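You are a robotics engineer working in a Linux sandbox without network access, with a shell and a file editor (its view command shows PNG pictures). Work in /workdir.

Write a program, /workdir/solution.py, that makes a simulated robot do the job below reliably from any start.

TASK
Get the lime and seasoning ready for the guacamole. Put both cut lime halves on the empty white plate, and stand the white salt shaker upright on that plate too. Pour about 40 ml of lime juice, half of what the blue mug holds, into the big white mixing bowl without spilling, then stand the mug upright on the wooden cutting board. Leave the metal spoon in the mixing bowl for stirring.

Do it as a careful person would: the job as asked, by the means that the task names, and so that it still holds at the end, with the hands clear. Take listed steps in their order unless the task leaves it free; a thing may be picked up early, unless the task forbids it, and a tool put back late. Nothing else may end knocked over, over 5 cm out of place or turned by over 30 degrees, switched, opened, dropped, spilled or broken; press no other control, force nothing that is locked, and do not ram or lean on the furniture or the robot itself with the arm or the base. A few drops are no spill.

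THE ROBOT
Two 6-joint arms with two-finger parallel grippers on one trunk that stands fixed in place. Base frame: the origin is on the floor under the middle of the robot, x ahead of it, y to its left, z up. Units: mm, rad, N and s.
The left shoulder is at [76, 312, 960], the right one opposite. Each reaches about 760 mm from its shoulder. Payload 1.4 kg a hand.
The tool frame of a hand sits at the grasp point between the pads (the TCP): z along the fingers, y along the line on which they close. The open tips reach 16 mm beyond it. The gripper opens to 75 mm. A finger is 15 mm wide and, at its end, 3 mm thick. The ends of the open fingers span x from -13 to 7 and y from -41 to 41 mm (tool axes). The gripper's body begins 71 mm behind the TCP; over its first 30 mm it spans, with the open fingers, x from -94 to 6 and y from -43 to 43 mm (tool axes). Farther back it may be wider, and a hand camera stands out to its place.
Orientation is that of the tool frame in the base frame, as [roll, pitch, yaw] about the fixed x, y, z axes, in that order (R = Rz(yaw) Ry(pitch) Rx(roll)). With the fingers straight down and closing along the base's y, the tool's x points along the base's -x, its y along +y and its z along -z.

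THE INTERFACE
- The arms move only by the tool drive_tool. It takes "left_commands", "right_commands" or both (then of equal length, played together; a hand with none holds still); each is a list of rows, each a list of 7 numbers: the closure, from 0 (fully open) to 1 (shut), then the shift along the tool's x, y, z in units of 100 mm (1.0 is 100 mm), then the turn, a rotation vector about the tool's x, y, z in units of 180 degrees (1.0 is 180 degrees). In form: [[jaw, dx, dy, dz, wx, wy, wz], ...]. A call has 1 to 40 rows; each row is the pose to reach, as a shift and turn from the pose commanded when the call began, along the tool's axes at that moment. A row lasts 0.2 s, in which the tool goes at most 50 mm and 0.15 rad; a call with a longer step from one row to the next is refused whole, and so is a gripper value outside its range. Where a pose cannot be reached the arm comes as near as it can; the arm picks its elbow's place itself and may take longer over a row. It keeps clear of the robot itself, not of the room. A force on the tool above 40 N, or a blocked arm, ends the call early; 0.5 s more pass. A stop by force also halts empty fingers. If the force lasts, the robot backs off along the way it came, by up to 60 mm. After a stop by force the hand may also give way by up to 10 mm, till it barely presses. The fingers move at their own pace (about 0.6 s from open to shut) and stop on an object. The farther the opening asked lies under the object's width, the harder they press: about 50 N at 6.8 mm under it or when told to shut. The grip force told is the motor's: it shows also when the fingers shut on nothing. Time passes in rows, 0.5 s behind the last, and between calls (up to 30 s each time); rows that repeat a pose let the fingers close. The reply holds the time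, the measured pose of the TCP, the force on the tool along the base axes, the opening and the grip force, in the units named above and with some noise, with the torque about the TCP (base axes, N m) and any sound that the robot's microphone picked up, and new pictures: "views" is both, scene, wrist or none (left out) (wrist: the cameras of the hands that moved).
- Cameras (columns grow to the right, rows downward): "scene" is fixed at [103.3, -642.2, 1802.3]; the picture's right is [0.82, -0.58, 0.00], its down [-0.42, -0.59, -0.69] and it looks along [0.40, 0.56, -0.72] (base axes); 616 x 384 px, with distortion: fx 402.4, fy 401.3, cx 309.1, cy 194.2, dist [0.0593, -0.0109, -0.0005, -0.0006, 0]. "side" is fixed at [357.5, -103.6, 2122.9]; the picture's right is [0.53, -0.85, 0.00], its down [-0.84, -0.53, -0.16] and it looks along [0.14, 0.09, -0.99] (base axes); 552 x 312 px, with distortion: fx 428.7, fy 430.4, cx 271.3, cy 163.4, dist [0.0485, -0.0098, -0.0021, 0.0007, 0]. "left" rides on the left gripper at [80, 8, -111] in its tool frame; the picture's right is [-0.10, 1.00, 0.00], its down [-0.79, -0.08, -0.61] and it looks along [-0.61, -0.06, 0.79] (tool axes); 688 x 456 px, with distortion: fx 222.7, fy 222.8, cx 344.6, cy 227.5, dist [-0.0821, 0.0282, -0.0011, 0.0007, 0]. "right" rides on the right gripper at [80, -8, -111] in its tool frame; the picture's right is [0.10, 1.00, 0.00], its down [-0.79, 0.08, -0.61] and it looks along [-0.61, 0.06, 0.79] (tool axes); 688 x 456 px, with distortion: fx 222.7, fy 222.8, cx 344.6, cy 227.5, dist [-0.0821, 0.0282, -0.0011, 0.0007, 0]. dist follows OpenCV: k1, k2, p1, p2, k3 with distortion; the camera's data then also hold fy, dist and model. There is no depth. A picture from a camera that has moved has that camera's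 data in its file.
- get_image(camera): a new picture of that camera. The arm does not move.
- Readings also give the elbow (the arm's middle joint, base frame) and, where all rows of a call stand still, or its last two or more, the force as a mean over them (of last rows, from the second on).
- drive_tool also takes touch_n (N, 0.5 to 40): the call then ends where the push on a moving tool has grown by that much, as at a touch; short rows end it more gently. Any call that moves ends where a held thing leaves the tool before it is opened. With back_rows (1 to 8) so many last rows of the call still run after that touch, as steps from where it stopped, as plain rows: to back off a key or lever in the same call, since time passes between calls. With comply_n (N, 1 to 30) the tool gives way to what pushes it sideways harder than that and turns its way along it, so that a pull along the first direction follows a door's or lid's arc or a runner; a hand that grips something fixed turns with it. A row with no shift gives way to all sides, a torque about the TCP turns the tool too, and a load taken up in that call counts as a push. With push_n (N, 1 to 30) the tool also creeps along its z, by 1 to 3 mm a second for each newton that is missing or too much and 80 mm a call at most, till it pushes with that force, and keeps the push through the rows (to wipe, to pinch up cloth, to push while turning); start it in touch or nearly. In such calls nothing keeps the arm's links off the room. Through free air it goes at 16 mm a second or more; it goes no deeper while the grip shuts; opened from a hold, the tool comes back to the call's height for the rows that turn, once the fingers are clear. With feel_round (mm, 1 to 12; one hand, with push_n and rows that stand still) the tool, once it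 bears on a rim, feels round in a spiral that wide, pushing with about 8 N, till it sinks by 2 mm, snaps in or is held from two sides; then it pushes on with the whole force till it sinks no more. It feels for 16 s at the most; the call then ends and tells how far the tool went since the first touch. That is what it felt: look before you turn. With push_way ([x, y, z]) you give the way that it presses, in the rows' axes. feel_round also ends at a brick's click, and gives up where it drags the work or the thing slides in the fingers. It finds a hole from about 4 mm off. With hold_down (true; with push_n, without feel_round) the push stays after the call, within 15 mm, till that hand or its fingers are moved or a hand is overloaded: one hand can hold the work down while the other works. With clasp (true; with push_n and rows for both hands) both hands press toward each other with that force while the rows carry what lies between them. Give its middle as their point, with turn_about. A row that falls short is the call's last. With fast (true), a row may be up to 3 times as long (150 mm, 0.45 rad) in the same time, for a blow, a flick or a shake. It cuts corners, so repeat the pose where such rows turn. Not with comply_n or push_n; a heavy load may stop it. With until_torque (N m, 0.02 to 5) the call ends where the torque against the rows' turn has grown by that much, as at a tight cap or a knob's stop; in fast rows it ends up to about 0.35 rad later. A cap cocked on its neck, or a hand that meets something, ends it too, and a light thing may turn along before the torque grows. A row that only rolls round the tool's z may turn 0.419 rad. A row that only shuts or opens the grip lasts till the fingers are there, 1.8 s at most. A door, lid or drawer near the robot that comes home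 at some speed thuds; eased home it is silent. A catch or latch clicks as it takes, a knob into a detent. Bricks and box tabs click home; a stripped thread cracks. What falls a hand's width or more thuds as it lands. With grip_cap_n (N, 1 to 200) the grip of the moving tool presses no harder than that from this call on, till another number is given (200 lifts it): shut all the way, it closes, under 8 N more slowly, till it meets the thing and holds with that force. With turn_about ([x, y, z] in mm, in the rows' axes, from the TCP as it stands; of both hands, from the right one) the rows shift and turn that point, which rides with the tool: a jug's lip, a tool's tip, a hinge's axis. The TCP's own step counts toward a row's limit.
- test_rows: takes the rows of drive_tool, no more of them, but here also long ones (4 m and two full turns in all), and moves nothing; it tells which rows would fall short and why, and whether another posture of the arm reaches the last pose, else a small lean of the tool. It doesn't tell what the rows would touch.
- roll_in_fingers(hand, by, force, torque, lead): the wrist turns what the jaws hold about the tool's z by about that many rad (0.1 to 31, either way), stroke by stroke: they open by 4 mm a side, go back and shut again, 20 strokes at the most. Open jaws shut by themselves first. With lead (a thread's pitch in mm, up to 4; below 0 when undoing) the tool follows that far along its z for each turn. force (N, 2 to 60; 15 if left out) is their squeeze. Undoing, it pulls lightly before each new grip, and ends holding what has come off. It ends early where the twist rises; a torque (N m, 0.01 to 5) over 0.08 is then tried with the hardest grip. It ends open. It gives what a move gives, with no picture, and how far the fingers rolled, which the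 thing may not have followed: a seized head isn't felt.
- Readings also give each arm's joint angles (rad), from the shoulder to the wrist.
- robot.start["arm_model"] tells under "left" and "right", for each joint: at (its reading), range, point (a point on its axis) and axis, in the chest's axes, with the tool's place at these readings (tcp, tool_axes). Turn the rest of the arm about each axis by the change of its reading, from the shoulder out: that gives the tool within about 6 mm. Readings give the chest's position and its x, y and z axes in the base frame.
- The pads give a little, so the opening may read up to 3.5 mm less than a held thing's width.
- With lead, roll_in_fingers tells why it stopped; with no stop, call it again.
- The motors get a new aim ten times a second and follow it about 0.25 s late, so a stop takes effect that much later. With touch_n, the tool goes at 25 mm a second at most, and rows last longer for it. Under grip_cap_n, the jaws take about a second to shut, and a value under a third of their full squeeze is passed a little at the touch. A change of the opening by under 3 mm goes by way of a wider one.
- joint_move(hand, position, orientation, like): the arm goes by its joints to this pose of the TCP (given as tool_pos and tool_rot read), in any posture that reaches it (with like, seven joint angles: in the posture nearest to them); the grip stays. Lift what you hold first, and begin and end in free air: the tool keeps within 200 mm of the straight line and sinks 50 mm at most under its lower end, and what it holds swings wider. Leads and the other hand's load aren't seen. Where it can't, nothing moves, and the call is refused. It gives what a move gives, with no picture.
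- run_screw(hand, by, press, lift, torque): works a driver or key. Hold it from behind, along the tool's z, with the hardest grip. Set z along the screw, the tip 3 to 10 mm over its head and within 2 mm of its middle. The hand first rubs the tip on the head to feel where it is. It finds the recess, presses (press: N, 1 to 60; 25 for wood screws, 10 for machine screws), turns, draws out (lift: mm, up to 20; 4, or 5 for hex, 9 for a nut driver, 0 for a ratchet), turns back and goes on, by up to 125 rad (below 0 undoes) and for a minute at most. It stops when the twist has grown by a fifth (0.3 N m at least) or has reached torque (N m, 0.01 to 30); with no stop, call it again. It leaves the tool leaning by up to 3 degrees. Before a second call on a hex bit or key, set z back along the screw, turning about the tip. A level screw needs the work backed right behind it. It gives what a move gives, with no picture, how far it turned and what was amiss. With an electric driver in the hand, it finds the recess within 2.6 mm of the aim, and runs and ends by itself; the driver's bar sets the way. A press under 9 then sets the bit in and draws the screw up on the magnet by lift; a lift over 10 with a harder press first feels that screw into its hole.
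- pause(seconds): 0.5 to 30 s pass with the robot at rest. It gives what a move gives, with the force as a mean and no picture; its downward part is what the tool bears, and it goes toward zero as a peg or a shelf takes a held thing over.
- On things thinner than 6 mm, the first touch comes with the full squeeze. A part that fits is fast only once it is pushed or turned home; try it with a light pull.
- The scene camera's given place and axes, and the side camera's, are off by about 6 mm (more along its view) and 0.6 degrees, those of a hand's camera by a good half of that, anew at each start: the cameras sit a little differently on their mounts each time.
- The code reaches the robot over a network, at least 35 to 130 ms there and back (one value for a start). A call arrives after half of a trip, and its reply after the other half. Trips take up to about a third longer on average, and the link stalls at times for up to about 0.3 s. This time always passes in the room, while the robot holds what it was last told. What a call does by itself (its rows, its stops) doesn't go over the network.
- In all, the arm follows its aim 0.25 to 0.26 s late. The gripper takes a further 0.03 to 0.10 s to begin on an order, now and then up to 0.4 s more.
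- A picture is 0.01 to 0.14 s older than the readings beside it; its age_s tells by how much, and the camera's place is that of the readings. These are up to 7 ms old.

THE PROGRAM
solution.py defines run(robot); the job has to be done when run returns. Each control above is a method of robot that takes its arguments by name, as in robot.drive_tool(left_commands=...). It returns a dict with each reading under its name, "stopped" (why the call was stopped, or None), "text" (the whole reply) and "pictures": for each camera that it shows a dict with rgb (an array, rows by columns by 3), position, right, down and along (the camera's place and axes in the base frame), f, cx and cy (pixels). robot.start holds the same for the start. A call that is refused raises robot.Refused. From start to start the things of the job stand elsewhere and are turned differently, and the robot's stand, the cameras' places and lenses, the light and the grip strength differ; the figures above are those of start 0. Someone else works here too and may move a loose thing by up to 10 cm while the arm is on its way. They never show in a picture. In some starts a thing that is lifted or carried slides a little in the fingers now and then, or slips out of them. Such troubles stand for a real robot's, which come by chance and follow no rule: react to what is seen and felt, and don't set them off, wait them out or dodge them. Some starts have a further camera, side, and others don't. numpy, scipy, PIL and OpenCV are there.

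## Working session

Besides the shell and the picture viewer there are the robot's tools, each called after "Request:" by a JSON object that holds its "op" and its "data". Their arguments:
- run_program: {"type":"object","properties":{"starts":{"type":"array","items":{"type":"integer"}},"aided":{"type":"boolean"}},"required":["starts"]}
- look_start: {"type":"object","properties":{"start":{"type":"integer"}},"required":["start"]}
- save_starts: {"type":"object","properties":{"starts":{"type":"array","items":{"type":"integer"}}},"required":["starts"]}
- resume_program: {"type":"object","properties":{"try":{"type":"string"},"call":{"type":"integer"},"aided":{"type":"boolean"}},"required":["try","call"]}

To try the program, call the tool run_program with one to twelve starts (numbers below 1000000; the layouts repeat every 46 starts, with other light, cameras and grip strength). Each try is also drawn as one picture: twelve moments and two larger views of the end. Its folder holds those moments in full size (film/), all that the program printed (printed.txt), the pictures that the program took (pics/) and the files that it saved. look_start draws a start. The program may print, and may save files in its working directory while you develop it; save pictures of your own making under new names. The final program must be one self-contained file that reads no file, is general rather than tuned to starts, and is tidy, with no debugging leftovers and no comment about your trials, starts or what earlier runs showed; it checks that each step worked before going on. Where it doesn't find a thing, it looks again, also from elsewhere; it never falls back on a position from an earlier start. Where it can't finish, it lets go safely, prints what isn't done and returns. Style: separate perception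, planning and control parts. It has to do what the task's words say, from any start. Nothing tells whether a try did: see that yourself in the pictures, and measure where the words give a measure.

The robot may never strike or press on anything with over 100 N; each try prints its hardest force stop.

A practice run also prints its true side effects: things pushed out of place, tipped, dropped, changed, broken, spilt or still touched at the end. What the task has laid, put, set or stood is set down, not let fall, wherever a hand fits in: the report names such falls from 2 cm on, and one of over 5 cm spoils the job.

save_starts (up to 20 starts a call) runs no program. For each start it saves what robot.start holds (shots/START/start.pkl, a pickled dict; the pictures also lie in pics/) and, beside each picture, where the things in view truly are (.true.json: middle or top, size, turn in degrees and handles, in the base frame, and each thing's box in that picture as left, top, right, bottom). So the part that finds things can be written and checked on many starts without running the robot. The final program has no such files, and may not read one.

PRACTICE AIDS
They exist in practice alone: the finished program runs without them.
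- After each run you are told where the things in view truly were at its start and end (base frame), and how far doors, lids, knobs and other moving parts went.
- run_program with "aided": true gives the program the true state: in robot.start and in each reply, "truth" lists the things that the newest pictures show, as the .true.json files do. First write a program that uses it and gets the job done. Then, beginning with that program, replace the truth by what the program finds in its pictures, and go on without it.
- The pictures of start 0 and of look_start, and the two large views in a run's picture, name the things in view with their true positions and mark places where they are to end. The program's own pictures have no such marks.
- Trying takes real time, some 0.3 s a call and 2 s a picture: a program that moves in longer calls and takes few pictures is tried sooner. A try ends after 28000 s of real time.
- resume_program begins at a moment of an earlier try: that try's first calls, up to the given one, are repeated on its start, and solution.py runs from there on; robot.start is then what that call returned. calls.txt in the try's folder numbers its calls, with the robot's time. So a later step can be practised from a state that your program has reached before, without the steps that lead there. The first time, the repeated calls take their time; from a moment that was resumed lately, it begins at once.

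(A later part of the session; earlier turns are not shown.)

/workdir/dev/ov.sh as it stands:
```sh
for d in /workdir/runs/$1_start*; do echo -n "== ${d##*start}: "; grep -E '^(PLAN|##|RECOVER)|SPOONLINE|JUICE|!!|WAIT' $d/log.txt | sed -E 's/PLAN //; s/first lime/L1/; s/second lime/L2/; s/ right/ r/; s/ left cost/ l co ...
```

Request:
{"op": "run_program", "data": {"starts": [366,321,322,323,324,325,327,328,329,330]}}

```text
start 366: the program ran to its end; ended at 362 s after 228 calls; force stops 0; side effects: none; picture: runs/047_start366/film.png
truly, at the start (base frame, mm): lime half middle [618.0, -134.0, 948.0], turned -180.0 degrees; side plate top [650.0, -411.0, 921.0], turned -95.0 degrees; lime half middle [554.0, -128.0, 948.0], turned -140.0 degrees; salt shaker middle [715.0, -133.0, 980.0], turned -173.0 degrees; mug middle [508.0, 77.0, 982.0], turned -92.0 degrees; mixing bowl middle [710.0, 40.0, 983.0], turned 180.0 degrees; cutting board top [624.0, 10.0, 935.0], turned 180.0 degrees; spoon middle [633.0, 218.0, 944.0], turned -179.0 degrees; red onion middle [430.0, 650.0, 948.0], turned 180.0 degrees; side plate middle [650.0, -411.0, 925.0], turned -95.0 degrees; dishwasher start button middle [412.0, 60.0, 825.0], slid to -0.0 (shut 0.0, open 2.0); cilantro bunch middle [429.0, 797.0, 953.0], turned 180.0 degrees; dishwasher door middle [443.0, -128.0, 524.0], turned to -0.0 degrees (shut 0.0, open 88.0); cutlery drawer middle [517.0, 615.0, 752.0], slid to 0.0 (shut 0.0, open 360.0); dishwasher power button middle [412.0, 120.0, 825.0], slid to -0.0 (shut 0.0, open 2.0); cutting board middle [624.0, 10.0, 925.0], turned -179.0 degrees
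truly, at the end (base frame, mm): lime half middle [661.0, -448.0, 935.0], turned 144.0 degrees; side plate top [650.0, -411.0, 921.0], turned -95.0 degrees; lime half middle [613.0, -412.0, 935.0], turned -163.0 degrees; salt shaker middle [670.0, -390.0, 967.0], turned 149.0 degrees; mug middle [512.0, -118.0, 982.0], turned 133.0 degrees; mixing bowl middle [710.0, 40.0, 983.0], turned 180.0 degrees; cutting board top [624.0, 10.0, 935.0], turned -180.0 degrees; spoon middle [659.0, -19.0, 1009.0], turned 55.0 degrees; red onion middle [430.0, 650.0, 948.0], turned 180.0 degrees; dishwasher power button middle [412.0, 120.0, 825.0], slid to -0.0 (shut 0.0, open 2.0); side plate middle [650.0, -411.0, 925.0], turned -95.0 degrees
truly, parts that move: dishwasher start button slides from 0 (shut) to 2 (open) mm: -0 at the start, -0 to -0 on the way, -0 at the end; dishwasher door turns from 0 (shut) to 88 (open) degrees: -0 at the start, -0 to -0 on the way, -0 at the end; cutlery drawer slides from 0 (shut) to 360 (open) mm: 0 at the start, 0 to 0 on the way, 0 at the end; dishwasher power button slides from 0 (shut) to 2 (open) mm: -0 at the start, -0 to -0 on the way, -0 at the end; kettle switch turns from 0 (shut) to 14 (open) degrees: 0 at the start, 0 to 0 on the way, 0 at the end; kettle lid turns from 0 (shut) to 82 (open) degrees: -0 at the start, -0 to -0 on the way, -0 at the end; tea box lid turns from 0 (shut) to 100 (open) degrees: -0 at the start, -0 to -0 on the way, -0 at the end
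All is done.

start 321: the program ran to its end; ended at 340 s after 213 calls; force stops 0; side effects: none; picture: runs/047_start321/film.png
truly, at the start (base frame, mm): lime half middle [618.0, -134.0, 948.0], turned -180.0 degrees; side plate top [609.0, -415.0, 921.0], turned -77.0 degrees; lime half middle [554.0, -128.0, 948.0], turned -140.0 degrees; salt shaker middle [736.0, -161.0, 980.0], turned -99.0 degrees; mug middle [509.0, 33.0, 982.0], turned 136.0 degrees; mixing bowl middle [710.0, 40.0, 983.0], turned 180.0 degrees; cutting board top [624.0, 10.0, 935.0], turned 180.0 degrees; spoon middle [654.0, 209.0, 944.0], turned -171.0 degrees; red onion middle [430.0, 650.0, 948.0], turned 180.0 degrees; side plate middle [609.0, -415.0, 925.0], turned -77.0 degrees; dishwasher start button middle [412.0, 60.0, 825.0], slid to -0.0 (shut 0.0, open 2.0); cilantro bunch middle [429.0, 797.0, 953.0], turned 180.0 degrees; dishwasher door middle [443.0, -128.0, 524.0], turned to -0.0 degrees (shut 0.0, open 88.0); cutlery drawer middle [517.0, 615.0, 752.0], slid to 0.0 (shut 0.0, open 360.0); dishwasher power button middle [412.0, 120.0, 825.0], slid to -0.0 (shut 0.0, open 2.0); cutting board middle [624.0, 10.0, 925.0], turned -179.0 degrees
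truly, at the end (base frame, mm): lime half middle [640.0, -403.0, 935.0], turned -173.0 degrees; side plate top [609.0, -415.0, 921.0], turned -77.0 degrees; lime half middle [578.0, -403.0, 935.0], turned -178.0 degrees; salt shaker middle [606.0, -444.0, 967.0], turned -129.0 degrees; mug middle [517.0, -117.0, 982.0], turned 137.0 degrees; mixing bowl middle [710.0, 40.0, 983.0], turned 180.0 degrees; cutting board top [623.0, 10.0, 935.0], turned -180.0 degrees; spoon middle [670.0, -14.0, 1005.0], turned 53.0 degrees; red onion middle [430.0, 650.0, 948.0], turned 180.0 degrees; side plate middle [609.0, -415.0, 925.0], turned -77.0 degrees; dishwasher power button middle [412.0, 120.0, 825.0], slid to -0.0 (shut 0.0, open 2.0)
truly, parts that move: dishwasher start button slides from 0 (shut) to 2 (open) mm: -0 at the start, -0 to -0 on the way, -0 at the end; dishwasher door turns from 0 (shut) to 88 (open) degrees: -0 at the start, -0 to -0 on the way, -0 at the end; cutlery drawer slides from 0 (shut) to 360 (open) mm: 0 at the start, 0 to 0 on the way, 0 at the end; dishwasher power button slides from 0 (shut) to 2 (open) mm: -0 at the start, -0 to -0 on the way, -0 at the end; kettle switch turns from 0 (shut) to 14 (open) degrees: 0 at the start, 0 to 0 on the way, 0 at the end; kettle lid turns from 0 (shut) to 82 (open) degrees: -0 at the start, -0 to -0 on the way, -0 at the end; tea box lid turns from 0 (shut) to 100 (open) degrees: -0 at the start, -0 to -0 on the way, -0 at the end
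All is done.

start 322: the program ran to its end; ended at 377 s after 242 calls; force stops 0; side effects: none; picture: runs/047_start322/film.png
truly, at the start (base frame, mm): lime half middle [618.0, -184.0, 948.0], turned -180.0 degrees; side plate top [637.0, -434.0, 921.0], turned -87.0 degrees; lime half middle [554.0, -178.0, 948.0], turned -140.0 degrees; salt shaker middle [752.0, -193.0, 980.0], turned -82.0 degrees; mug middle [480.0, -12.0, 982.0], turned 75.0 degrees; mixing bowl middle [710.0, -10.0, 983.0], turned 180.0 degrees; cutting board top [624.0, -40.0, 935.0], turned 180.0 degrees; spoon middle [612.0, 166.0, 944.0], turned 176.0 degrees; red onion middle [430.0, 600.0, 948.0], turned 180.0 degrees; dishwasher start button middle [412.0, 10.0, 825.0], slid to -0.0 (shut 0.0, open 2.0); side plate middle [637.0, -434.0, 925.0], turned -87.0 degrees; cilantro bunch middle [429.0, 747.0, 953.0], turned 180.0 degrees; dishwasher power button middle [412.0, 70.0, 825.0], slid to -0.0 (shut 0.0, open 2.0); dishwasher door middle [443.0, -178.0, 524.0], turned to -0.0 degrees (shut 0.0, open 88.0); cutlery drawer middle [517.0, 565.0, 752.0], slid to 0.0 (shut 0.0, open 360.0); cutting board middle [624.0, -40.0, 925.0], turned -179.0 degrees
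truly, at the end (base frame, mm): lime half middle [623.0, -476.0, 935.0], turned 128.0 degrees; side plate top [637.0, -434.0, 921.0], turned -87.0 degrees; lime half middle [605.0, -421.0, 935.0], turned -177.0 degrees; salt shaker middle [667.0, -433.0, 967.0], turned -135.0 degrees; mug middle [511.0, -138.0, 982.0], turned 148.0 degrees; mixing bowl middle [710.0, -10.0, 983.0], turned -180.0 degrees; cutting board top [624.0, -40.0, 935.0], turned 180.0 degrees; spoon middle [654.0, -62.0, 1008.0], turned 48.0 degrees; red onion middle [430.0, 600.0, 948.0], turned 180.0 degrees; side plate middle [637.0, -434.0, 925.0], turned -87.0 degrees
truly, parts that move: dishwasher start button slides from 0 (shut) to 2 (open) mm: -0 at the start, -0 to -0 on the way, -0 at the end; dishwasher power button slides from 0 (shut) to 2 (open) mm: -0 at the start, -0 to -0 on the way, -0 at the end; dishwasher door turns from 0 (shut) to 88 (open) degrees: -0 at the start, -0 to -0 on the way, -0 at the end; cutlery drawer slides from 0 (shut) to 360 (open) mm: 0 at the start, 0 to 0 on the way, 0 at the end; kettle switch turns from 0 (shut) to 14 (open) degrees: 0 at the start, 0 to 0 on the way, 0 at the end; kettle lid turns from 0 (shut) to 82 (open) degrees: -0 at the start, -0 to -0 on the way, -0 at the end; tea box lid turns from 0 (shut) to 100 (open) degrees: -0 at the start, -0 to -0 on the way, -0 at the end
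Trouble: the left arm was stopped: stopped in row 8 (left hand): the held thing left the tool; the commanded pose is now the measured one
All is done.

start 323: the program ran to its end; ended at 331 s after 202 calls; force stops 0; side effects: none; picture: runs/047_start323/film.png
truly, at the start (base frame, mm): lime half middle [618.0, -84.0, 948.0], turned -180.0 degrees; side plate top [612.0, -315.0, 921.0], turned 0.0 degrees; lime half middle [554.0, -78.0, 948.0], turned -140.0 degrees; salt shaker middle [729.0, -73.0, 980.0], turned 83.0 degrees; mug middle [519.0, 41.0, 982.0], turned 6.0 degrees; mixing bowl middle [710.0, 90.0, 983.0], turned 180.0 degrees; cutting board top [624.0, 60.0, 935.0], turned 180.0 degrees; spoon middle [513.0, 215.0, 944.0], turned -63.0 degrees; side plate middle [612.0, -315.0, 925.0], turned 0.0 degrees; red onion middle [430.0, 700.0, 948.0], turned 180.0 degrees; dishwasher power button middle [412.0, 170.0, 825.0], slid to -0.0 (shut 0.0, open 2.0); dishwasher start button middle [412.0, 110.0, 825.0], slid to -0.0 (shut 0.0, open 2.0); dishwasher door middle [443.0, -78.0, 524.0], turned to -0.0 degrees (shut 0.0, open 88.0); cutlery drawer middle [517.0, 665.0, 752.0], slid to 0.0 (shut 0.0, open 360.0)
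truly, at the end (base frame, mm): lime half middle [610.0, -273.0, 935.0], turned 180.0 degrees; side plate top [612.0, -315.0, 921.0], turned 0.0 degrees; lime half middle [578.0, -316.0, 935.0], turned -163.0 degrees; salt shaker middle [639.0, -325.0, 967.0], turned 90.0 degrees; mug middle [516.0, -67.0, 982.0], turned 138.0 degrees; mixing bowl middle [710.0, 90.0, 983.0], turned 180.0 degrees; cutting board top [624.0, 60.0, 935.0], turned -180.0 degrees; spoon middle [654.0, 142.0, 1008.0], turned -47.0 degrees; red onion middle [430.0, 700.0, 948.0], turned 180.0 degrees; dishwasher power button middle [412.0, 170.0, 825.0], slid to -0.0 (shut 0.0, open 2.0); side plate middle [612.0, -315.0, 925.0], turned 0.0 degrees; dishwasher start button middle [412.0, 110.0, 825.0], slid to -0.0 (shut 0.0, open 2.0)
truly, parts that move: dishwasher power button slides from 0 (shut) to 2 (open) mm: -0 at the start, -0 to -0 on the way, -0 at the end; dishwasher start button slides from 0 (shut) to 2 (open) mm: -0 at the start, -0 to -0 on the way, -0 at the end; dishwasher door turns from 0 (shut) to 88 (open) degrees: -0 at the start, -0 to -0 on the way, -0 at the end; cutlery drawer slides from 0 (shut) to 360 (open) mm: 0 at the start, 0 to 0 on the way, 0 at the end; kettle switch turns from 0 (shut) to 14 (open) degrees: 0 at the start, 0 to 0 on the way, 0 at the end; kettle lid turns from 0 (shut) to 82 (open) degrees: -0 at the start, -0 to -0 on the way, -0 at the end; tea box lid turns from 0 (shut) to 100 (open) degrees: -0 at the start, -0 to -0 on the way, -0 at the end
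All is done.

start 324: the program ran to its end; ended at 315 s after 204 calls; force stops 0; side effects: none; picture: runs/047_start324/film.png
truly, at the start (base frame, mm): lime half middle [618.0, -184.0, 948.0], turned -180.0 degrees; side plate top [639.0, -423.0, 921.0], turned -177.0 degrees; lime half middle [554.0, -178.0, 948.0], turned -140.0 degrees; salt shaker middle [763.0, -191.0, 980.0], turned -93.0 degrees; mug middle [482.0, 20.0, 982.0], turned 86.0 degrees; mixing bowl middle [710.0, -10.0, 983.0], turned 180.0 degrees; cutting board top [624.0, -40.0, 935.0], turned 180.0 degrees; spoon middle [573.0, 190.0, 944.0], turned 4.0 degrees; red onion middle [430.0, 600.0, 948.0], turned 180.0 degrees; dishwasher start button middle [412.0, 10.0, 825.0], slid to -0.0 (shut 0.0, open 2.0); side plate middle [639.0, -423.0, 925.0], turned -177.0 degrees; cilantro bunch middle [429.0, 747.0, 953.0], turned 180.0 degrees; dishwasher power button middle [412.0, 70.0, 825.0], slid to -0.0 (shut 0.0, open 2.0); dishwasher door middle [443.0, -178.0, 524.0], turned to -0.0 degrees (shut 0.0, open 88.0); cutlery drawer middle [517.0, 565.0, 752.0], slid to 0.0 (shut 0.0, open 360.0); cutting board middle [624.0, -40.0, 925.0], turned -179.0 degrees
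truly, at the end (base frame, mm): lime half middle [667.0, -411.0, 935.0], turned 165.0 degrees; side plate top [639.0, -423.0, 921.0], turned -177.0 degrees; lime half middle [607.0, -410.0, 935.0], turned -177.0 degrees; salt shaker middle [639.0, -451.0, 967.0], turned -115.0 degrees; mug middle [512.0, -165.0, 982.0], turned 134.0 degrees; mixing bowl middle [710.0, -10.0, 983.0], turned -180.0 degrees; cutting board top [624.0, -40.0, 935.0], turned 180.0 degrees; spoon middle [665.0, 52.0, 1008.0], turned -57.0 degrees; red onion middle [430.0, 600.0, 948.0], turned 180.0 degrees; side plate middle [639.0, -423.0, 925.0], turned -177.0 degrees
truly, parts that move: dishwasher start button slides from 0 (shut) to 2 (open) mm: -0 at the start, -0 to -0 on the way, -0 at the end; dishwasher power button slides from 0 (shut) to 2 (open) mm: -0 at the start, -0 to -0 on the way, -0 at the end; dishwasher door turns from 0 (shut) to 88 (open) degrees: -0 at the start, -0 to -0 on the way, -0 at the end; cutlery drawer slides from 0 (shut) to 360 (open) mm: 0 at the start, 0 to 0 on the way, 0 at the end; kettle switch turns from 0 (shut) to 14 (open) degrees: 0 at the start, 0 to 0 on the way, 0 at the end; kettle lid turns from 0 (shut) to 82 (open) degrees: -0 at the start, -0 to -0 on the way, -0 at the end; tea box lid turns from 0 (shut) to 100 (open) degrees: -0 at the start, -0 to -0 on the way, -0 at the end
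All is done.

start 325: the program ran to its end; ended at 344 s after 220 calls; force stops 0; side effects: none; picture: runs/047_start325/film.png
truly, at the start (base frame, mm): lime half middle [618.0, -184.0, 948.0], turned -180.0 degrees; side plate top [638.0, -461.0, 921.0], turned 166.0 degrees; lime half middle [554.0, -178.0, 948.0], turned -140.0 degrees; salt shaker middle [779.0, -247.0, 980.0], turned 169.0 degrees; mug middle [485.0, -2.0, 982.0], turned 108.0 degrees; mixing bowl middle [710.0, -10.0, 983.0], turned 180.0 degrees; cutting board top [624.0, -40.0, 935.0], turned 180.0 degrees; spoon middle [604.0, 183.0, 944.0], turned -179.0 degrees; red onion middle [430.0, 600.0, 948.0], turned 180.0 degrees; dishwasher start button middle [412.0, 10.0, 825.0], slid to -0.0 (shut 0.0, open 2.0); cilantro bunch middle [429.0, 747.0, 953.0], turned 180.0 degrees; side plate middle [638.0, -461.0, 925.0], turned 166.0 degrees; dishwasher power button middle [412.0, 70.0, 825.0], slid to -0.0 (shut 0.0, open 2.0); dishwasher door middle [443.0, -178.0, 524.0], turned to -0.0 degrees (shut 0.0, open 88.0); cutlery drawer middle [517.0, 565.0, 752.0], slid to 0.0 (shut 0.0, open 360.0); cutting board middle [624.0, -40.0, 925.0], turned -179.0 degrees
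truly, at the end (base frame, mm): lime half middle [668.0, -451.0, 935.0], turned 157.0 degrees; side plate top [638.0, -461.0, 921.0], turned 166.0 degrees; lime half middle [606.0, -449.0, 935.0], turned -177.0 degrees; salt shaker middle [638.0, -491.0, 967.0], turned 144.0 degrees; mug middle [484.0, -106.0, 982.0], turned 135.0 degrees; mixing bowl middle [710.0, -10.0, 983.0], turned -180.0 degrees; cutting board top [623.0, -40.0, 935.0], turned -180.0 degrees; spoon middle [651.0, -64.0, 1009.0], turned 49.0 degrees; red onion middle [430.0, 600.0, 948.0], turned 180.0 degrees; side plate middle [638.0, -461.0, 925.0], turned 166.0 degrees
truly, parts that move: dishwasher start button slides from 0 (shut) to 2 (open) mm: -0 at the start, -0 to -0 on the way, -0 at the end; dishwasher power button slides from 0 (shut) to 2 (open) mm: -0 at the start, -0 to -0 on the way, -0 at the end; dishwasher door turns from 0 (shut) to 88 (open) degrees: -0 at the start, -0 to -0 on the way, -0 at the end; cutlery drawer slides from 0 (shut) to 360 (open) mm: 0 at the start, 0 to 0 on the way, 0 at the end; kettle switch turns from 0 (shut) to 14 (open) degrees: 0 at the start, 0 to 0 on the way, 0 at the end; kettle lid turns from 0 (shut) to 82 (open) degrees: -0 at the start, -0 to -0 on the way, -0 at the end; tea box lid turns from 0 (shut) to 100 (open) degrees: -0 at the start, -0 to -0 on the way, -0 at the end
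Trouble: the left arm was stopped: stopped in row 14 (left hand): the held thing left the tool; the commanded pose is now the measured one
All is done.

start 327: the program ran to its end; ended at 268 s after 174 calls; force stops 0; side effects: none; picture: runs/047_start327/film.png
truly, at the start (base frame, mm): lime half middle [618.0, -184.0, 948.0], turned -180.0 degrees; side plate top [670.0, -415.0, 921.0], turned -180.0 degrees; lime half middle [554.0, -178.0, 948.0], turned -140.0 degrees; salt shaker middle [713.0, -223.0, 980.0], turned 85.0 degrees; mug middle [522.0, -30.0, 982.0], turned 180.0 degrees; mixing bowl middle [710.0, -10.0, 983.0], turned 180.0 degrees; cutting board top [624.0, -40.0, 935.0], turned 180.0 degrees; spoon middle [507.0, 128.0, 944.0], turned -55.0 degrees; dishwasher start button middle [412.0, 10.0, 825.0], slid to -0.0 (shut 0.0, open 2.0); cilantro bunch middle [429.0, 747.0, 953.0], turned 180.0 degrees; side plate middle [670.0, -415.0, 925.0], turned -180.0 degrees; dishwasher power button middle [412.0, 70.0, 825.0], slid to -0.0 (shut 0.0, open 2.0); dishwasher door middle [443.0, -178.0, 524.0], turned to -0.0 degrees (shut 0.0, open 88.0); cutlery drawer middle [517.0, 565.0, 752.0], slid to 0.0 (shut 0.0, open 360.0); cutting board middle [624.0, -40.0, 925.0], turned -179.0 degrees
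truly, at the end (base frame, mm): lime half middle [679.0, -445.0, 935.0], turned 150.0 degrees; side plate top [670.0, -415.0, 921.0], turned -180.0 degrees; lime half middle [636.0, -401.0, 935.0], turned -177.0 degrees; salt shaker middle [692.0, -394.0, 967.0], turned 70.0 degrees; mug middle [485.0, -109.0, 982.0], turned 136.0 degrees; mixing bowl middle [710.0, -10.0, 983.0], turned 180.0 degrees; cutting board top [624.0, -40.0, 935.0], turned 180.0 degrees; spoon middle [654.0, 44.0, 1009.0], turned -49.0 degrees; red onion middle [430.0, 600.0, 948.0], turned 180.0 degrees
truly, parts that move: dishwasher start button slides from 0 (shut) to 2 (open) mm: -0 at the start, -0 to -0 on the way, -0 at the end; dishwasher power button slides from 0 (shut) to 2 (open) mm: -0 at the start, -0 to -0 on the way, -0 at the end; dishwasher door turns from 0 (shut) to 88 (open) degrees: -0 at the start, -0 to -0 on the way, -0 at the end; cutlery drawer slides from 0 (shut) to 360 (open) mm: 0 at the start, 0 to 0 on the way, 0 at the end; kettle switch turns from 0 (shut) to 14 (open) degrees: 0 at the start, 0 to 0 on the way, 0 at the end; kettle lid turns from 0 (shut) to 82 (open) degrees: -0 at the start, -0 to -0 on the way, -0 at the end; tea box lid turns from 0 (shut) to 100 (open) degrees: -0 at the start, -0 to -0 on the way, -0 at the end
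All is done.

start 328: the program ran to its end; ended at 266 s after 175 calls; force stops 0; side effects: none; picture: runs/047_start328/film.png
truly, at the start (base frame, mm): lime half middle [618.0, -184.0, 948.0], turned -180.0 degrees; side plate top [670.0, -415.0, 921.0], turned -180.0 degrees; lime half middle [554.0, -178.0, 948.0], turned -140.0 degrees; salt shaker middle [681.0, -206.0, 980.0], turned -172.0 degrees; mug middle [502.0, -19.0, 982.0], turned 140.0 degrees; mixing bowl middle [710.0, -10.0, 983.0], turned 180.0 degrees; cutting board top [624.0, -40.0, 935.0], turned 180.0 degrees; spoon middle [542.0, 185.0, 944.0], turned -9.0 degrees; red onion middle [430.0, 600.0, 948.0], turned 180.0 degrees; dishwasher start button middle [412.0, 10.0, 825.0], slid to -0.0 (shut 0.0, open 2.0); cilantro bunch middle [429.0, 747.0, 953.0], turned 180.0 degrees; side plate middle [670.0, -415.0, 925.0], turned -180.0 degrees; dishwasher power button middle [412.0, 70.0, 825.0], slid to -0.0 (shut 0.0, open 2.0); dishwasher door middle [443.0, -178.0, 524.0], turned to -0.0 degrees (shut 0.0, open 88.0); cutting board middle [624.0, -40.0, 925.0], turned -179.0 degrees; cutlery drawer middle [517.0, 565.0, 752.0], slid to 0.0 (shut 0.0, open 360.0)
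truly, at the end (base frame, mm): lime half middle [685.0, -379.0, 935.0], turned 166.0 degrees; side plate top [670.0, -415.0, 921.0], turned -180.0 degrees; lime half middle [638.0, -402.0, 935.0], turned -170.0 degrees; salt shaker middle [683.0, -441.0, 967.0], turned 166.0 degrees; mug middle [516.0, -166.0, 982.0], turned 135.0 degrees; mixing bowl middle [710.0, -10.0, 983.0], turned 180.0 degrees; cutting board top [624.0, -40.0, 935.0], turned -180.0 degrees; spoon middle [666.0, 44.0, 1006.0], turned -52.0 degrees; red onion middle [430.0, 600.0, 948.0], turned 180.0 degrees
truly, parts that move: dishwasher start button slides from 0 (shut) to 2 (open) mm: -0 at the start, -0 to -0 on the way, -0 at the end; dishwasher power button slides from 0 (shut) to 2 (open) mm: -0 at the start, -0 to -0 on the way, -0 at the end; dishwasher door turns from 0 (shut) to 88 (open) degrees: -0 at the start, -0 to -0 on the way, -0 at the end; cutlery drawer slides from 0 (shut) to 360 (open) mm: 0 at the start, 0 to 0 on the way, 0 at the end; kettle switch turns from 0 (shut) to 14 (open) degrees: 0 at the start, 0 to 0 on the way, 0 at the end; kettle lid turns from 0 (shut) to 82 (open) degrees: -0 at the start, -0 to -0 on the way, -0 at the end; tea box lid turns from 0 (shut) to 100 (open) degrees: -0 at the start, -0 to -0 on the way, -0 at the end
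All is done.

start 329: the program ran to its end; ended at 399 s after 252 calls; force stops 0; side effects: salt shaker tipped; picture: runs/047_start329/film.png
truly, at the start (base frame, mm): lime half middle [618.0, -184.0, 948.0], turned -180.0 degrees; side plate top [663.0, -428.0, 921.0], turned -88.0 degrees; lime half middle [554.0, -178.0, 948.0], turned -140.0 degrees; salt shaker middle [765.0, -167.0, 980.0], turned 5.0 degrees; mug middle [489.0, 7.0, 982.0], turned -78.0 degrees; mixing bowl middle [710.0, -10.0, 983.0], turned 180.0 degrees; cutting board top [624.0, -40.0, 935.0], turned 180.0 degrees; spoon middle [570.0, 168.0, 944.0], turned 159.0 degrees; red onion middle [430.0, 600.0, 948.0], turned 180.0 degrees; dishwasher start button middle [412.0, 10.0, 825.0], slid to -0.0 (shut 0.0, open 2.0); cilantro bunch middle [429.0, 747.0, 953.0], turned 180.0 degrees; side plate middle [663.0, -428.0, 925.0], turned -88.0 degrees; dishwasher power button middle [412.0, 70.0, 825.0], slid to -0.0 (shut 0.0, open 2.0); dishwasher door middle [443.0, -178.0, 524.0], turned to -0.0 degrees (shut 0.0, open 88.0); cutlery drawer middle [517.0, 565.0, 752.0], slid to 0.0 (shut 0.0, open 360.0); cutting board middle [624.0, -40.0, 925.0], turned -179.0 degrees
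truly, at the end (base frame, mm): lime half middle [690.0, -393.0, 935.0], turned 151.0 degrees; side plate top [663.0, -428.0, 921.0], turned -88.0 degrees; lime half middle [632.0, -413.0, 935.0], turned -178.0 degrees; salt shaker middle [777.0, -228.0, 955.0], turned 26.0 degrees; mug middle [508.0, -240.0, 982.0], turned -167.0 degrees; mixing bowl middle [710.0, -10.0, 983.0], turned -180.0 degrees; cutting board top [624.0, -40.0, 935.0], turned 180.0 degrees; spoon middle [657.0, -63.0, 1008.0], turned 48.0 degrees; red onion middle [430.0, 600.0, 948.0], turned 180.0 degrees
truly, parts that move: dishwasher start button slides from 0 (shut) to 2 (open) mm: -0 at the start, -0 to -0 on the way, -0 at the end; dishwasher power button slides from 0 (shut) to 2 (open) mm: -0 at the start, -0 to -0 on the way, -0 at the end; dishwasher door turns from 0 (shut) to 88 (open) degrees: -0 at the start, -0 to -0 on the way, -0 at the end; cutlery drawer slides from 0 (shut) to 360 (open) mm: 0 at the start, 0 to 0 on the way, 0 at the end; kettle switch turns from 0 (shut) to 14 (open) degrees: 0 at the start, 0 to 0 on the way, 0 at the end; kettle lid turns from 0 (shut) to 82 (open) degrees: -0 at the start, -0 to -0 on the way, -0 at the end
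Trouble: the right arm was stopped: stopped in row 9 (right hand): the held thing left the tool; the commanded pose is now the measured one
Trouble: the salt is out of reach
Trouble: the salt is out of reach
Trouble: the salt is out of reach
Trouble: the salt is out of reach
Trouble: the salt is out of reach
Trouble: the left arm was stopped: stopped in row 8 (left hand): the held thing left the tool; the commanded pose is now the measured one
Not done: the salt on the plate

start 330: the program ran to its end; ended at 309 s after 190 calls; force stops 0; side effects: none; picture: runs/047_start330/film.png
truly, at the start (base frame, mm): lime half middle [618.0, -184.0, 948.0], turned -180.0 degrees; side plate top [585.0, -456.0, 921.0], turned -70.0 degrees; lime half middle [554.0, -178.0, 948.0], turned -140.0 degrees; salt shaker middle [783.0, -206.0, 980.0], turned 88.0 degrees; mug middle [489.0, -24.0, 982.0], turned 178.0 degrees; mixing bowl middle [710.0, -10.0, 983.0], turned 180.0 degrees; cutting board top [624.0, -40.0, 935.0], turned 180.0 degrees; spoon middle [589.0, 175.0, 944.0], turned 157.0 degrees; red onion middle [430.0, 600.0, 948.0], turned 180.0 degrees; side plate middle [585.0, -456.0, 925.0], turned -70.0 degrees; dishwasher start button middle [412.0, 10.0, 825.0], slid to -0.0 (shut 0.0, open 2.0); cilantro bunch middle [429.0, 747.0, 953.0], turned 180.0 degrees; dishwasher power button middle [412.0, 70.0, 825.0], slid to -0.0 (shut 0.0, open 2.0); dishwasher door middle [443.0, -178.0, 524.0], turned to -0.0 degrees (shut 0.0, open 88.0); cutting board middle [624.0, -40.0, 925.0], turned -179.0 degrees; cutlery drawer middle [517.0, 565.0, 752.0], slid to 0.0 (shut 0.0, open 360.0)
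truly, at the end (base frame, mm): lime half middle [613.0, -446.0, 935.0], turned 180.0 degrees; side plate top [585.0, -456.0, 921.0], turned -70.0 degrees; lime half middle [554.0, -444.0, 935.0], turned -177.0 degrees; salt shaker middle [586.0, -486.0, 967.0], turned 58.0 degrees; mug middle [510.0, -241.0, 982.0], turned -163.0 degrees; mixing bowl middle [710.0, -10.0, 983.0], turned 180.0 degrees; cutting board top [624.0, -40.0, 935.0], turned -180.0 degrees; spoon middle [651.0, -63.0, 1009.0], turned 48.0 degrees; red onion middle [430.0, 600.0, 948.0], turned 180.0 degrees; side plate middle [585.0, -456.0, 925.0], turned -70.0 degrees
truly, parts that move: dishwasher start button slides from 0 (shut) to 2 (open) mm: -0 at the start, -0 to -0 on the way, -0 at the end; dishwasher power button slides from 0 (shut) to 2 (open) mm: -0 at the start, -0 to -0 on the way, -0 at the end; dishwasher door turns from 0 (shut) to 88 (open) degrees: -0 at the start, -0 to -0 on the way, -0 at the end; cutlery drawer slides from 0 (shut) to 360 (open) mm: 0 at the start, 0 to 0 on the way, 0 at the end; kettle switch turns from 0 (shut) to 14 (open) degrees: 0 at the start, 0 to 0 on the way, 0 at the end; tea box lid turns from 0 (shut) to 100 (open) degrees: -0 at the start, -0 to -0 on the way, -0 at the end; kettle lid turns from 0 (shut) to 82 (open) degrees: -0 at the start, -0 to -0 on the way, -0 at the end
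All is done.
```

```bash
cd /workdir; bash dev/ov.sh 047 | cut -c1-520
```

```text
== 321: L1 r 0.54 ;L2 r 1.26 ;salt r 0.81 ;mug l 0.62 ; JUICE 75 fit 0.78; WAIT tilt 75.75; JUICE 38 fit 0.76;spoon l 1.39 stop;spoon r 0.99 ; SPOONLINE 0.43;## All is done.;
== 322: L2 r 0.54 ;L1 r 1.38 ;salt r 0.56 ;mug r 0.75 stop;mug l 0.78 ; JUICE 79 fit 0.88; WAIT tilt 75.69; JUICE 36 fit 0.89;spoon l 1.26 stop; !! stopped in row 8 (left hand): the held thing left the tool;## Trouble: the left arm was stopped: stopped in row 8 (left hand): the held thi;REC;spoon l 1.23 stop;spoon r 0.79 ; SPOONLINE 0.35;## All is done.;
== 323: L1 r 0.54 ;L2 r 1.26 ;salt r 0.46 ;mug l 1.39 stop;mug l 0.71 ; JUICE 81 fit 0.60; WAIT tilt 75.92; JUICE 34 fit 0.76;spoon l 0.78 ; SPOONLINE 0.50;## All is done.;
== 324: L1 r 0.54 ;L2 r 1.32 ;salt r 1.00 ;mug r 0.93 stop;mug l 0.95 ; JUICE 76 fit 0.84; WAIT tilt 75.96; JUICE 37 fit 0.89;spoon l 0.79 ; SPOONLINE 0.48;## All is done.;
== 325: L1 r 0.54 ;L2 r 1.35 ;salt r 1.03 ;mug l 0.81 ; JUICE 82 fit 0.85; WAIT tilt 75.87; JUICE 44 fit 0.80;spoon l 1.68 stop; !! stopped in row 14 (left hand): the held thing left the tool;## Trouble: the left arm was stopped: stopped in row 14 (left hand): the held th;REC;spoon l 1.49 stop;spoon r 0.70 ; SPOONLINE 0.56;## All is done.;
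== 327: L1 r 0.55 ;L2 r 1.41 ;salt r 0.47 ;mug l 0.80 ; JUICE 94 fit 0.77; WAIT tilt 75.70; JUICE 50 fit 0.82;spoon l 0.72 ; SPOONLINE 0.50;## All is done.;
== 328: L1 r 0.55 ;L2 r 1.48 ;salt r 0.27 ;mug l 0.88 ; JUICE 88 fit 0.88; WAIT tilt 75.96; JUICE 40 fit 0.83;spoon l 0.80 ; SPOONLINE 0.58;## All is done.;
== 329: L1 r 0.55 ;L2 r 1.44 ;salt r 1.01 ; !! stopped in row 9 (right hand): the held thing left the tool;## Trouble: the r arm was stopped: stopped in row 9 (right hand): the held thing;REC;## Trouble: the salt is out of reach;REC;## Trouble: the salt is out of reach;REC;## Trouble: the salt is out of reach;REC;## Trouble: the salt is out of reach;REC;## Trouble: the salt is out of reach;REC;mug l 0.72 stop;mug r 0.74 ; JUICE 86 fit 0.74; WAIT tilt 75.98; JUICE 51 fit 0.76; WAIT tilt 77.35;spoon l 1.03 stop; !! s
== 330: L1 r 0.54 ;L2 r 1.27 ;salt r 1.28 ;mug r 0.88 ; JUICE 77 fit 0.83; WAIT tilt 75.62; JUICE 38 fit 0.76;spoon l 1.09 stop;spoon r 0.74 ; SPOONLINE 0.50;## All is done.;
== 366: L2 r 0.55 ;L1 r 1.40 ;salt r 0.29 ;mug l 0.83 stop;mug l 0.76 ; JUICE 67 fit 0.86; WAIT tilt 75.76; JUICE 36 fit 0.78;spoon l 1.39 stop;spoon r 1.15 ; SPOONLINE 0.33;## All is done.;
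```

```bash
cd /workdir; f=runs/047_start329/log.txt; n=$(grep -n "TAKE salt" $f | head -1 | cut -d: -f1); tail -n +$n $f | grep -v "  see" | head -14 | cut -c1-170; grep "world salt" $f; cat dev/t12.py dev/topple.py; ls runs/047_start329/v0[6-8]*.jpg | tr '\n' ' ' | sed 's#runs/047_start329/##g'; grep -h "lying" runs/04[12]*/log.txt | awk '$NF>1' | cut -c1-90 | head -20
```

```text
TAKE salt right cpu 15
    call 64 t=90.2 r rows 3 at [ 760.4 -174.8 1014.8] p76 lead [ 0.3 -1.   1.7] F [-2.6, 0.2, -0.7] w 39.2 g 35.4 {'grip_cap_n': 40}
    !! stopped in row 9 (right hand): the held thing left the tool; the commanded pose is now the measured one stopped in row 9 (right hand): the held thing left the tool
## Trouble: the right arm was stopped: stopped in row 9 (right hand): the held thing left the tool; the commanded pose is now the measured one
RECOVER cpu 15
    call 66 t=94.6 r rows 2 at [ 744.5 -179.7 1086.6] p77 lead [ 2.  -0.4  7.7] F [4.6, 1.0, 2.4] w 25.0 g 0.0 
    call 67 t=96.5 r rows 7 at [ 700.3 -196.9 1117. ] p75 lead [-3.9 -3.2 11.8] F [7.8, -0.3, 2.3] w 25.0 g 0.0 
PARK left cpu 15
PARK right cpu 15
    call 70 t=101.1 r rows 17 at [ 266.3 -381.9 1153. ] p35 lead [ 0.7  2.2 -4.2] F [2.4, 1.0, 2.7] w 25.0 g 0.0 
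   settled [ 3.7  1.9 -3. ]
  search salt [ 776.2 -203.2  935. ] yaw 0  merit 0.75
  search salt [ 761.5 -187.7  955. ] yaw -64 lying -64 merit 2.59
## Trouble: the salt is out of reach
  world salt [ 769.8 -169.1  935. ] yaw 0 tilt 0
__name__='x'
exec(open('/workdir/dev/mock.py').read())
rng=np.random.default_rng(int(sys.argv[1]))
for k in range(int(sys.argv[2])):
    n=int(rng.integers(46)); j=MJ(n); w=j.world; t0=time.process_time()
    for kk,o in zip(LIMES,([43,0,6],[-20,38,6])): w.put(kk,shift(w.place('plate')+o),1.)
    a,b=w.place('salt'),w.place('plate'); w.forget('salt')
    while True:
        c=a+(b-a)*rng.uniform(0,.6)+np.r_[rng.normal(size=2)*50,0]; yaw=rng.uniform(-np.pi,np.pi)
        ends=c+np.outer([-45,0,45],level(yaw)); g=w.grounded(ends,'salt')
        p=shift(g[1])@spin(2,yaw)@ON_ITS_SIDE
        room=Room(w,'left')
        if np.ptp(g[:,2])<1 and room.thing_gap(placed(p,SHAPES['salt'].spheres))>0 and room.ground_gap(placed(p,SHAPES['salt'].spheres))>-1 and np.linalg.norm((c-b)[:2])>110: break
    w.put('salt',p,1.)
    h=min(HANDS,key=lambda h:np.linalg.norm(c-ARM_BASE[h]))
    j.out.append("grasp %.1f"%plan_grasp(w,"salt",lambda *a:(0,0),holds_on_fallen_salt()).cost)
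    try: j.put_on_plate('salt')
    except Trouble as e: j.out.append('!!'+str(e)+' @'+'/'.join(f.name for f in traceback.extract_tb(e.__traceback__)[2:]))
    print(n,f'r{remoteness(c):.0f} z{g[1,2]:.0f} yaw{wrap(yaw-bearing(c-ARM_BASE[h]))/DEG:.0f} {time.process_time()-t0:.0f}s',' | '.join(j.out),flush=True)

_old_set_down = Job.set_down
STATE = dict(done=False)
def _set_down(j, name, goal, *support):
    if name != 'salt' or STATE['done']:
        return _old_set_down(j, name, goal, *support)
    STATE['done'] = True
    w = j.world; hand = w.holders[name]
    rng = np.random.default_rng(int(abs(w.scene_eye[0]) * 10))
    spots = board_spots(w, name, 30); spots = spots[w.on_board(spots, 60)]
    best = (np.inf, None)
    for k in range(12):
        way = rng.uniform(-np.pi, np.pi); r = rng.uniform(540, 650)
        poses = (shift(spots + 22 * UP)[:, None] @ spin(2, way) @ spin(1, 40 * DEG) @ spin(2, TURNS)).reshape(-1, 4, 4)
        costs = np.repeat(np.abs(remoteness(spots + 45 * level(way)) - r) / 30, len(TURNS))
        costs += np.repeat(worry(Room(w, hand).thing_gap(np.c_[spots + 60 * level(way) + 20 * UP, np.full(len(spots), 45.0)][:, None]), 10), len(TURNS))
        pose, cost = Planner(w, hand).setting(name, w.in_hand(name), poses, costs)
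        if cost < best[0]: best = (cost, pose)
        if cost < 2.5: break
    pose = best[1]; log('TOPPLE', pose[:3, 3], bearing(pose[:3, 2]) / DEG, best[0])
    tool = pose @ inverse(w.in_hand(name))
    j.travel(hand, lifted(tool, 50)); j.slide(hand, tool, 10, 3.0)
    j.body.closure[hand] = 0.0; j.body.send(hand, np.array([j.body.aim[hand]] * 3)) if False else None
    j.lose(name); j.body.weight[hand] = 0.0; j.body.open(hand, 75)
    j.body.slide(hand, backed_off(w.tool(hand), HOVER), 14)
    raise Trouble('toppled on purpose')
Job.set_down = _set_down
_old_steps = Job.steps
Job.steps = lambda j: _old_steps(j)[2:3]
_wrap(World, 'blueness_of_foot', None, lambda w, r, v: log(f'   BLUE {r:.3f} {v.name} votes {w.end_votes:.3f}'))
v068.jpg v069.jpg v071.jpg v072.jpg v073.jpg v074.jpg v075.jpg v076.jpg v077.jpg v078.jpg v079.jpg v080.jpg v081.jpg v082.jpg v083.jpg v084.jpg v087.jpg v088.jpg   search salt [ 678.1 -223.2  955. ] yaw -100 lying -100 merit 3.36
  search salt [837.7 188.8 935. ] yaw -108 lying -108 merit 2.56
  search salt [665.8  84.7 955. ] yaw 92 lying 92 merit 3.41
  search salt [542.6  28.2 955. ] yaw 144 lying 144 merit 2.09
```

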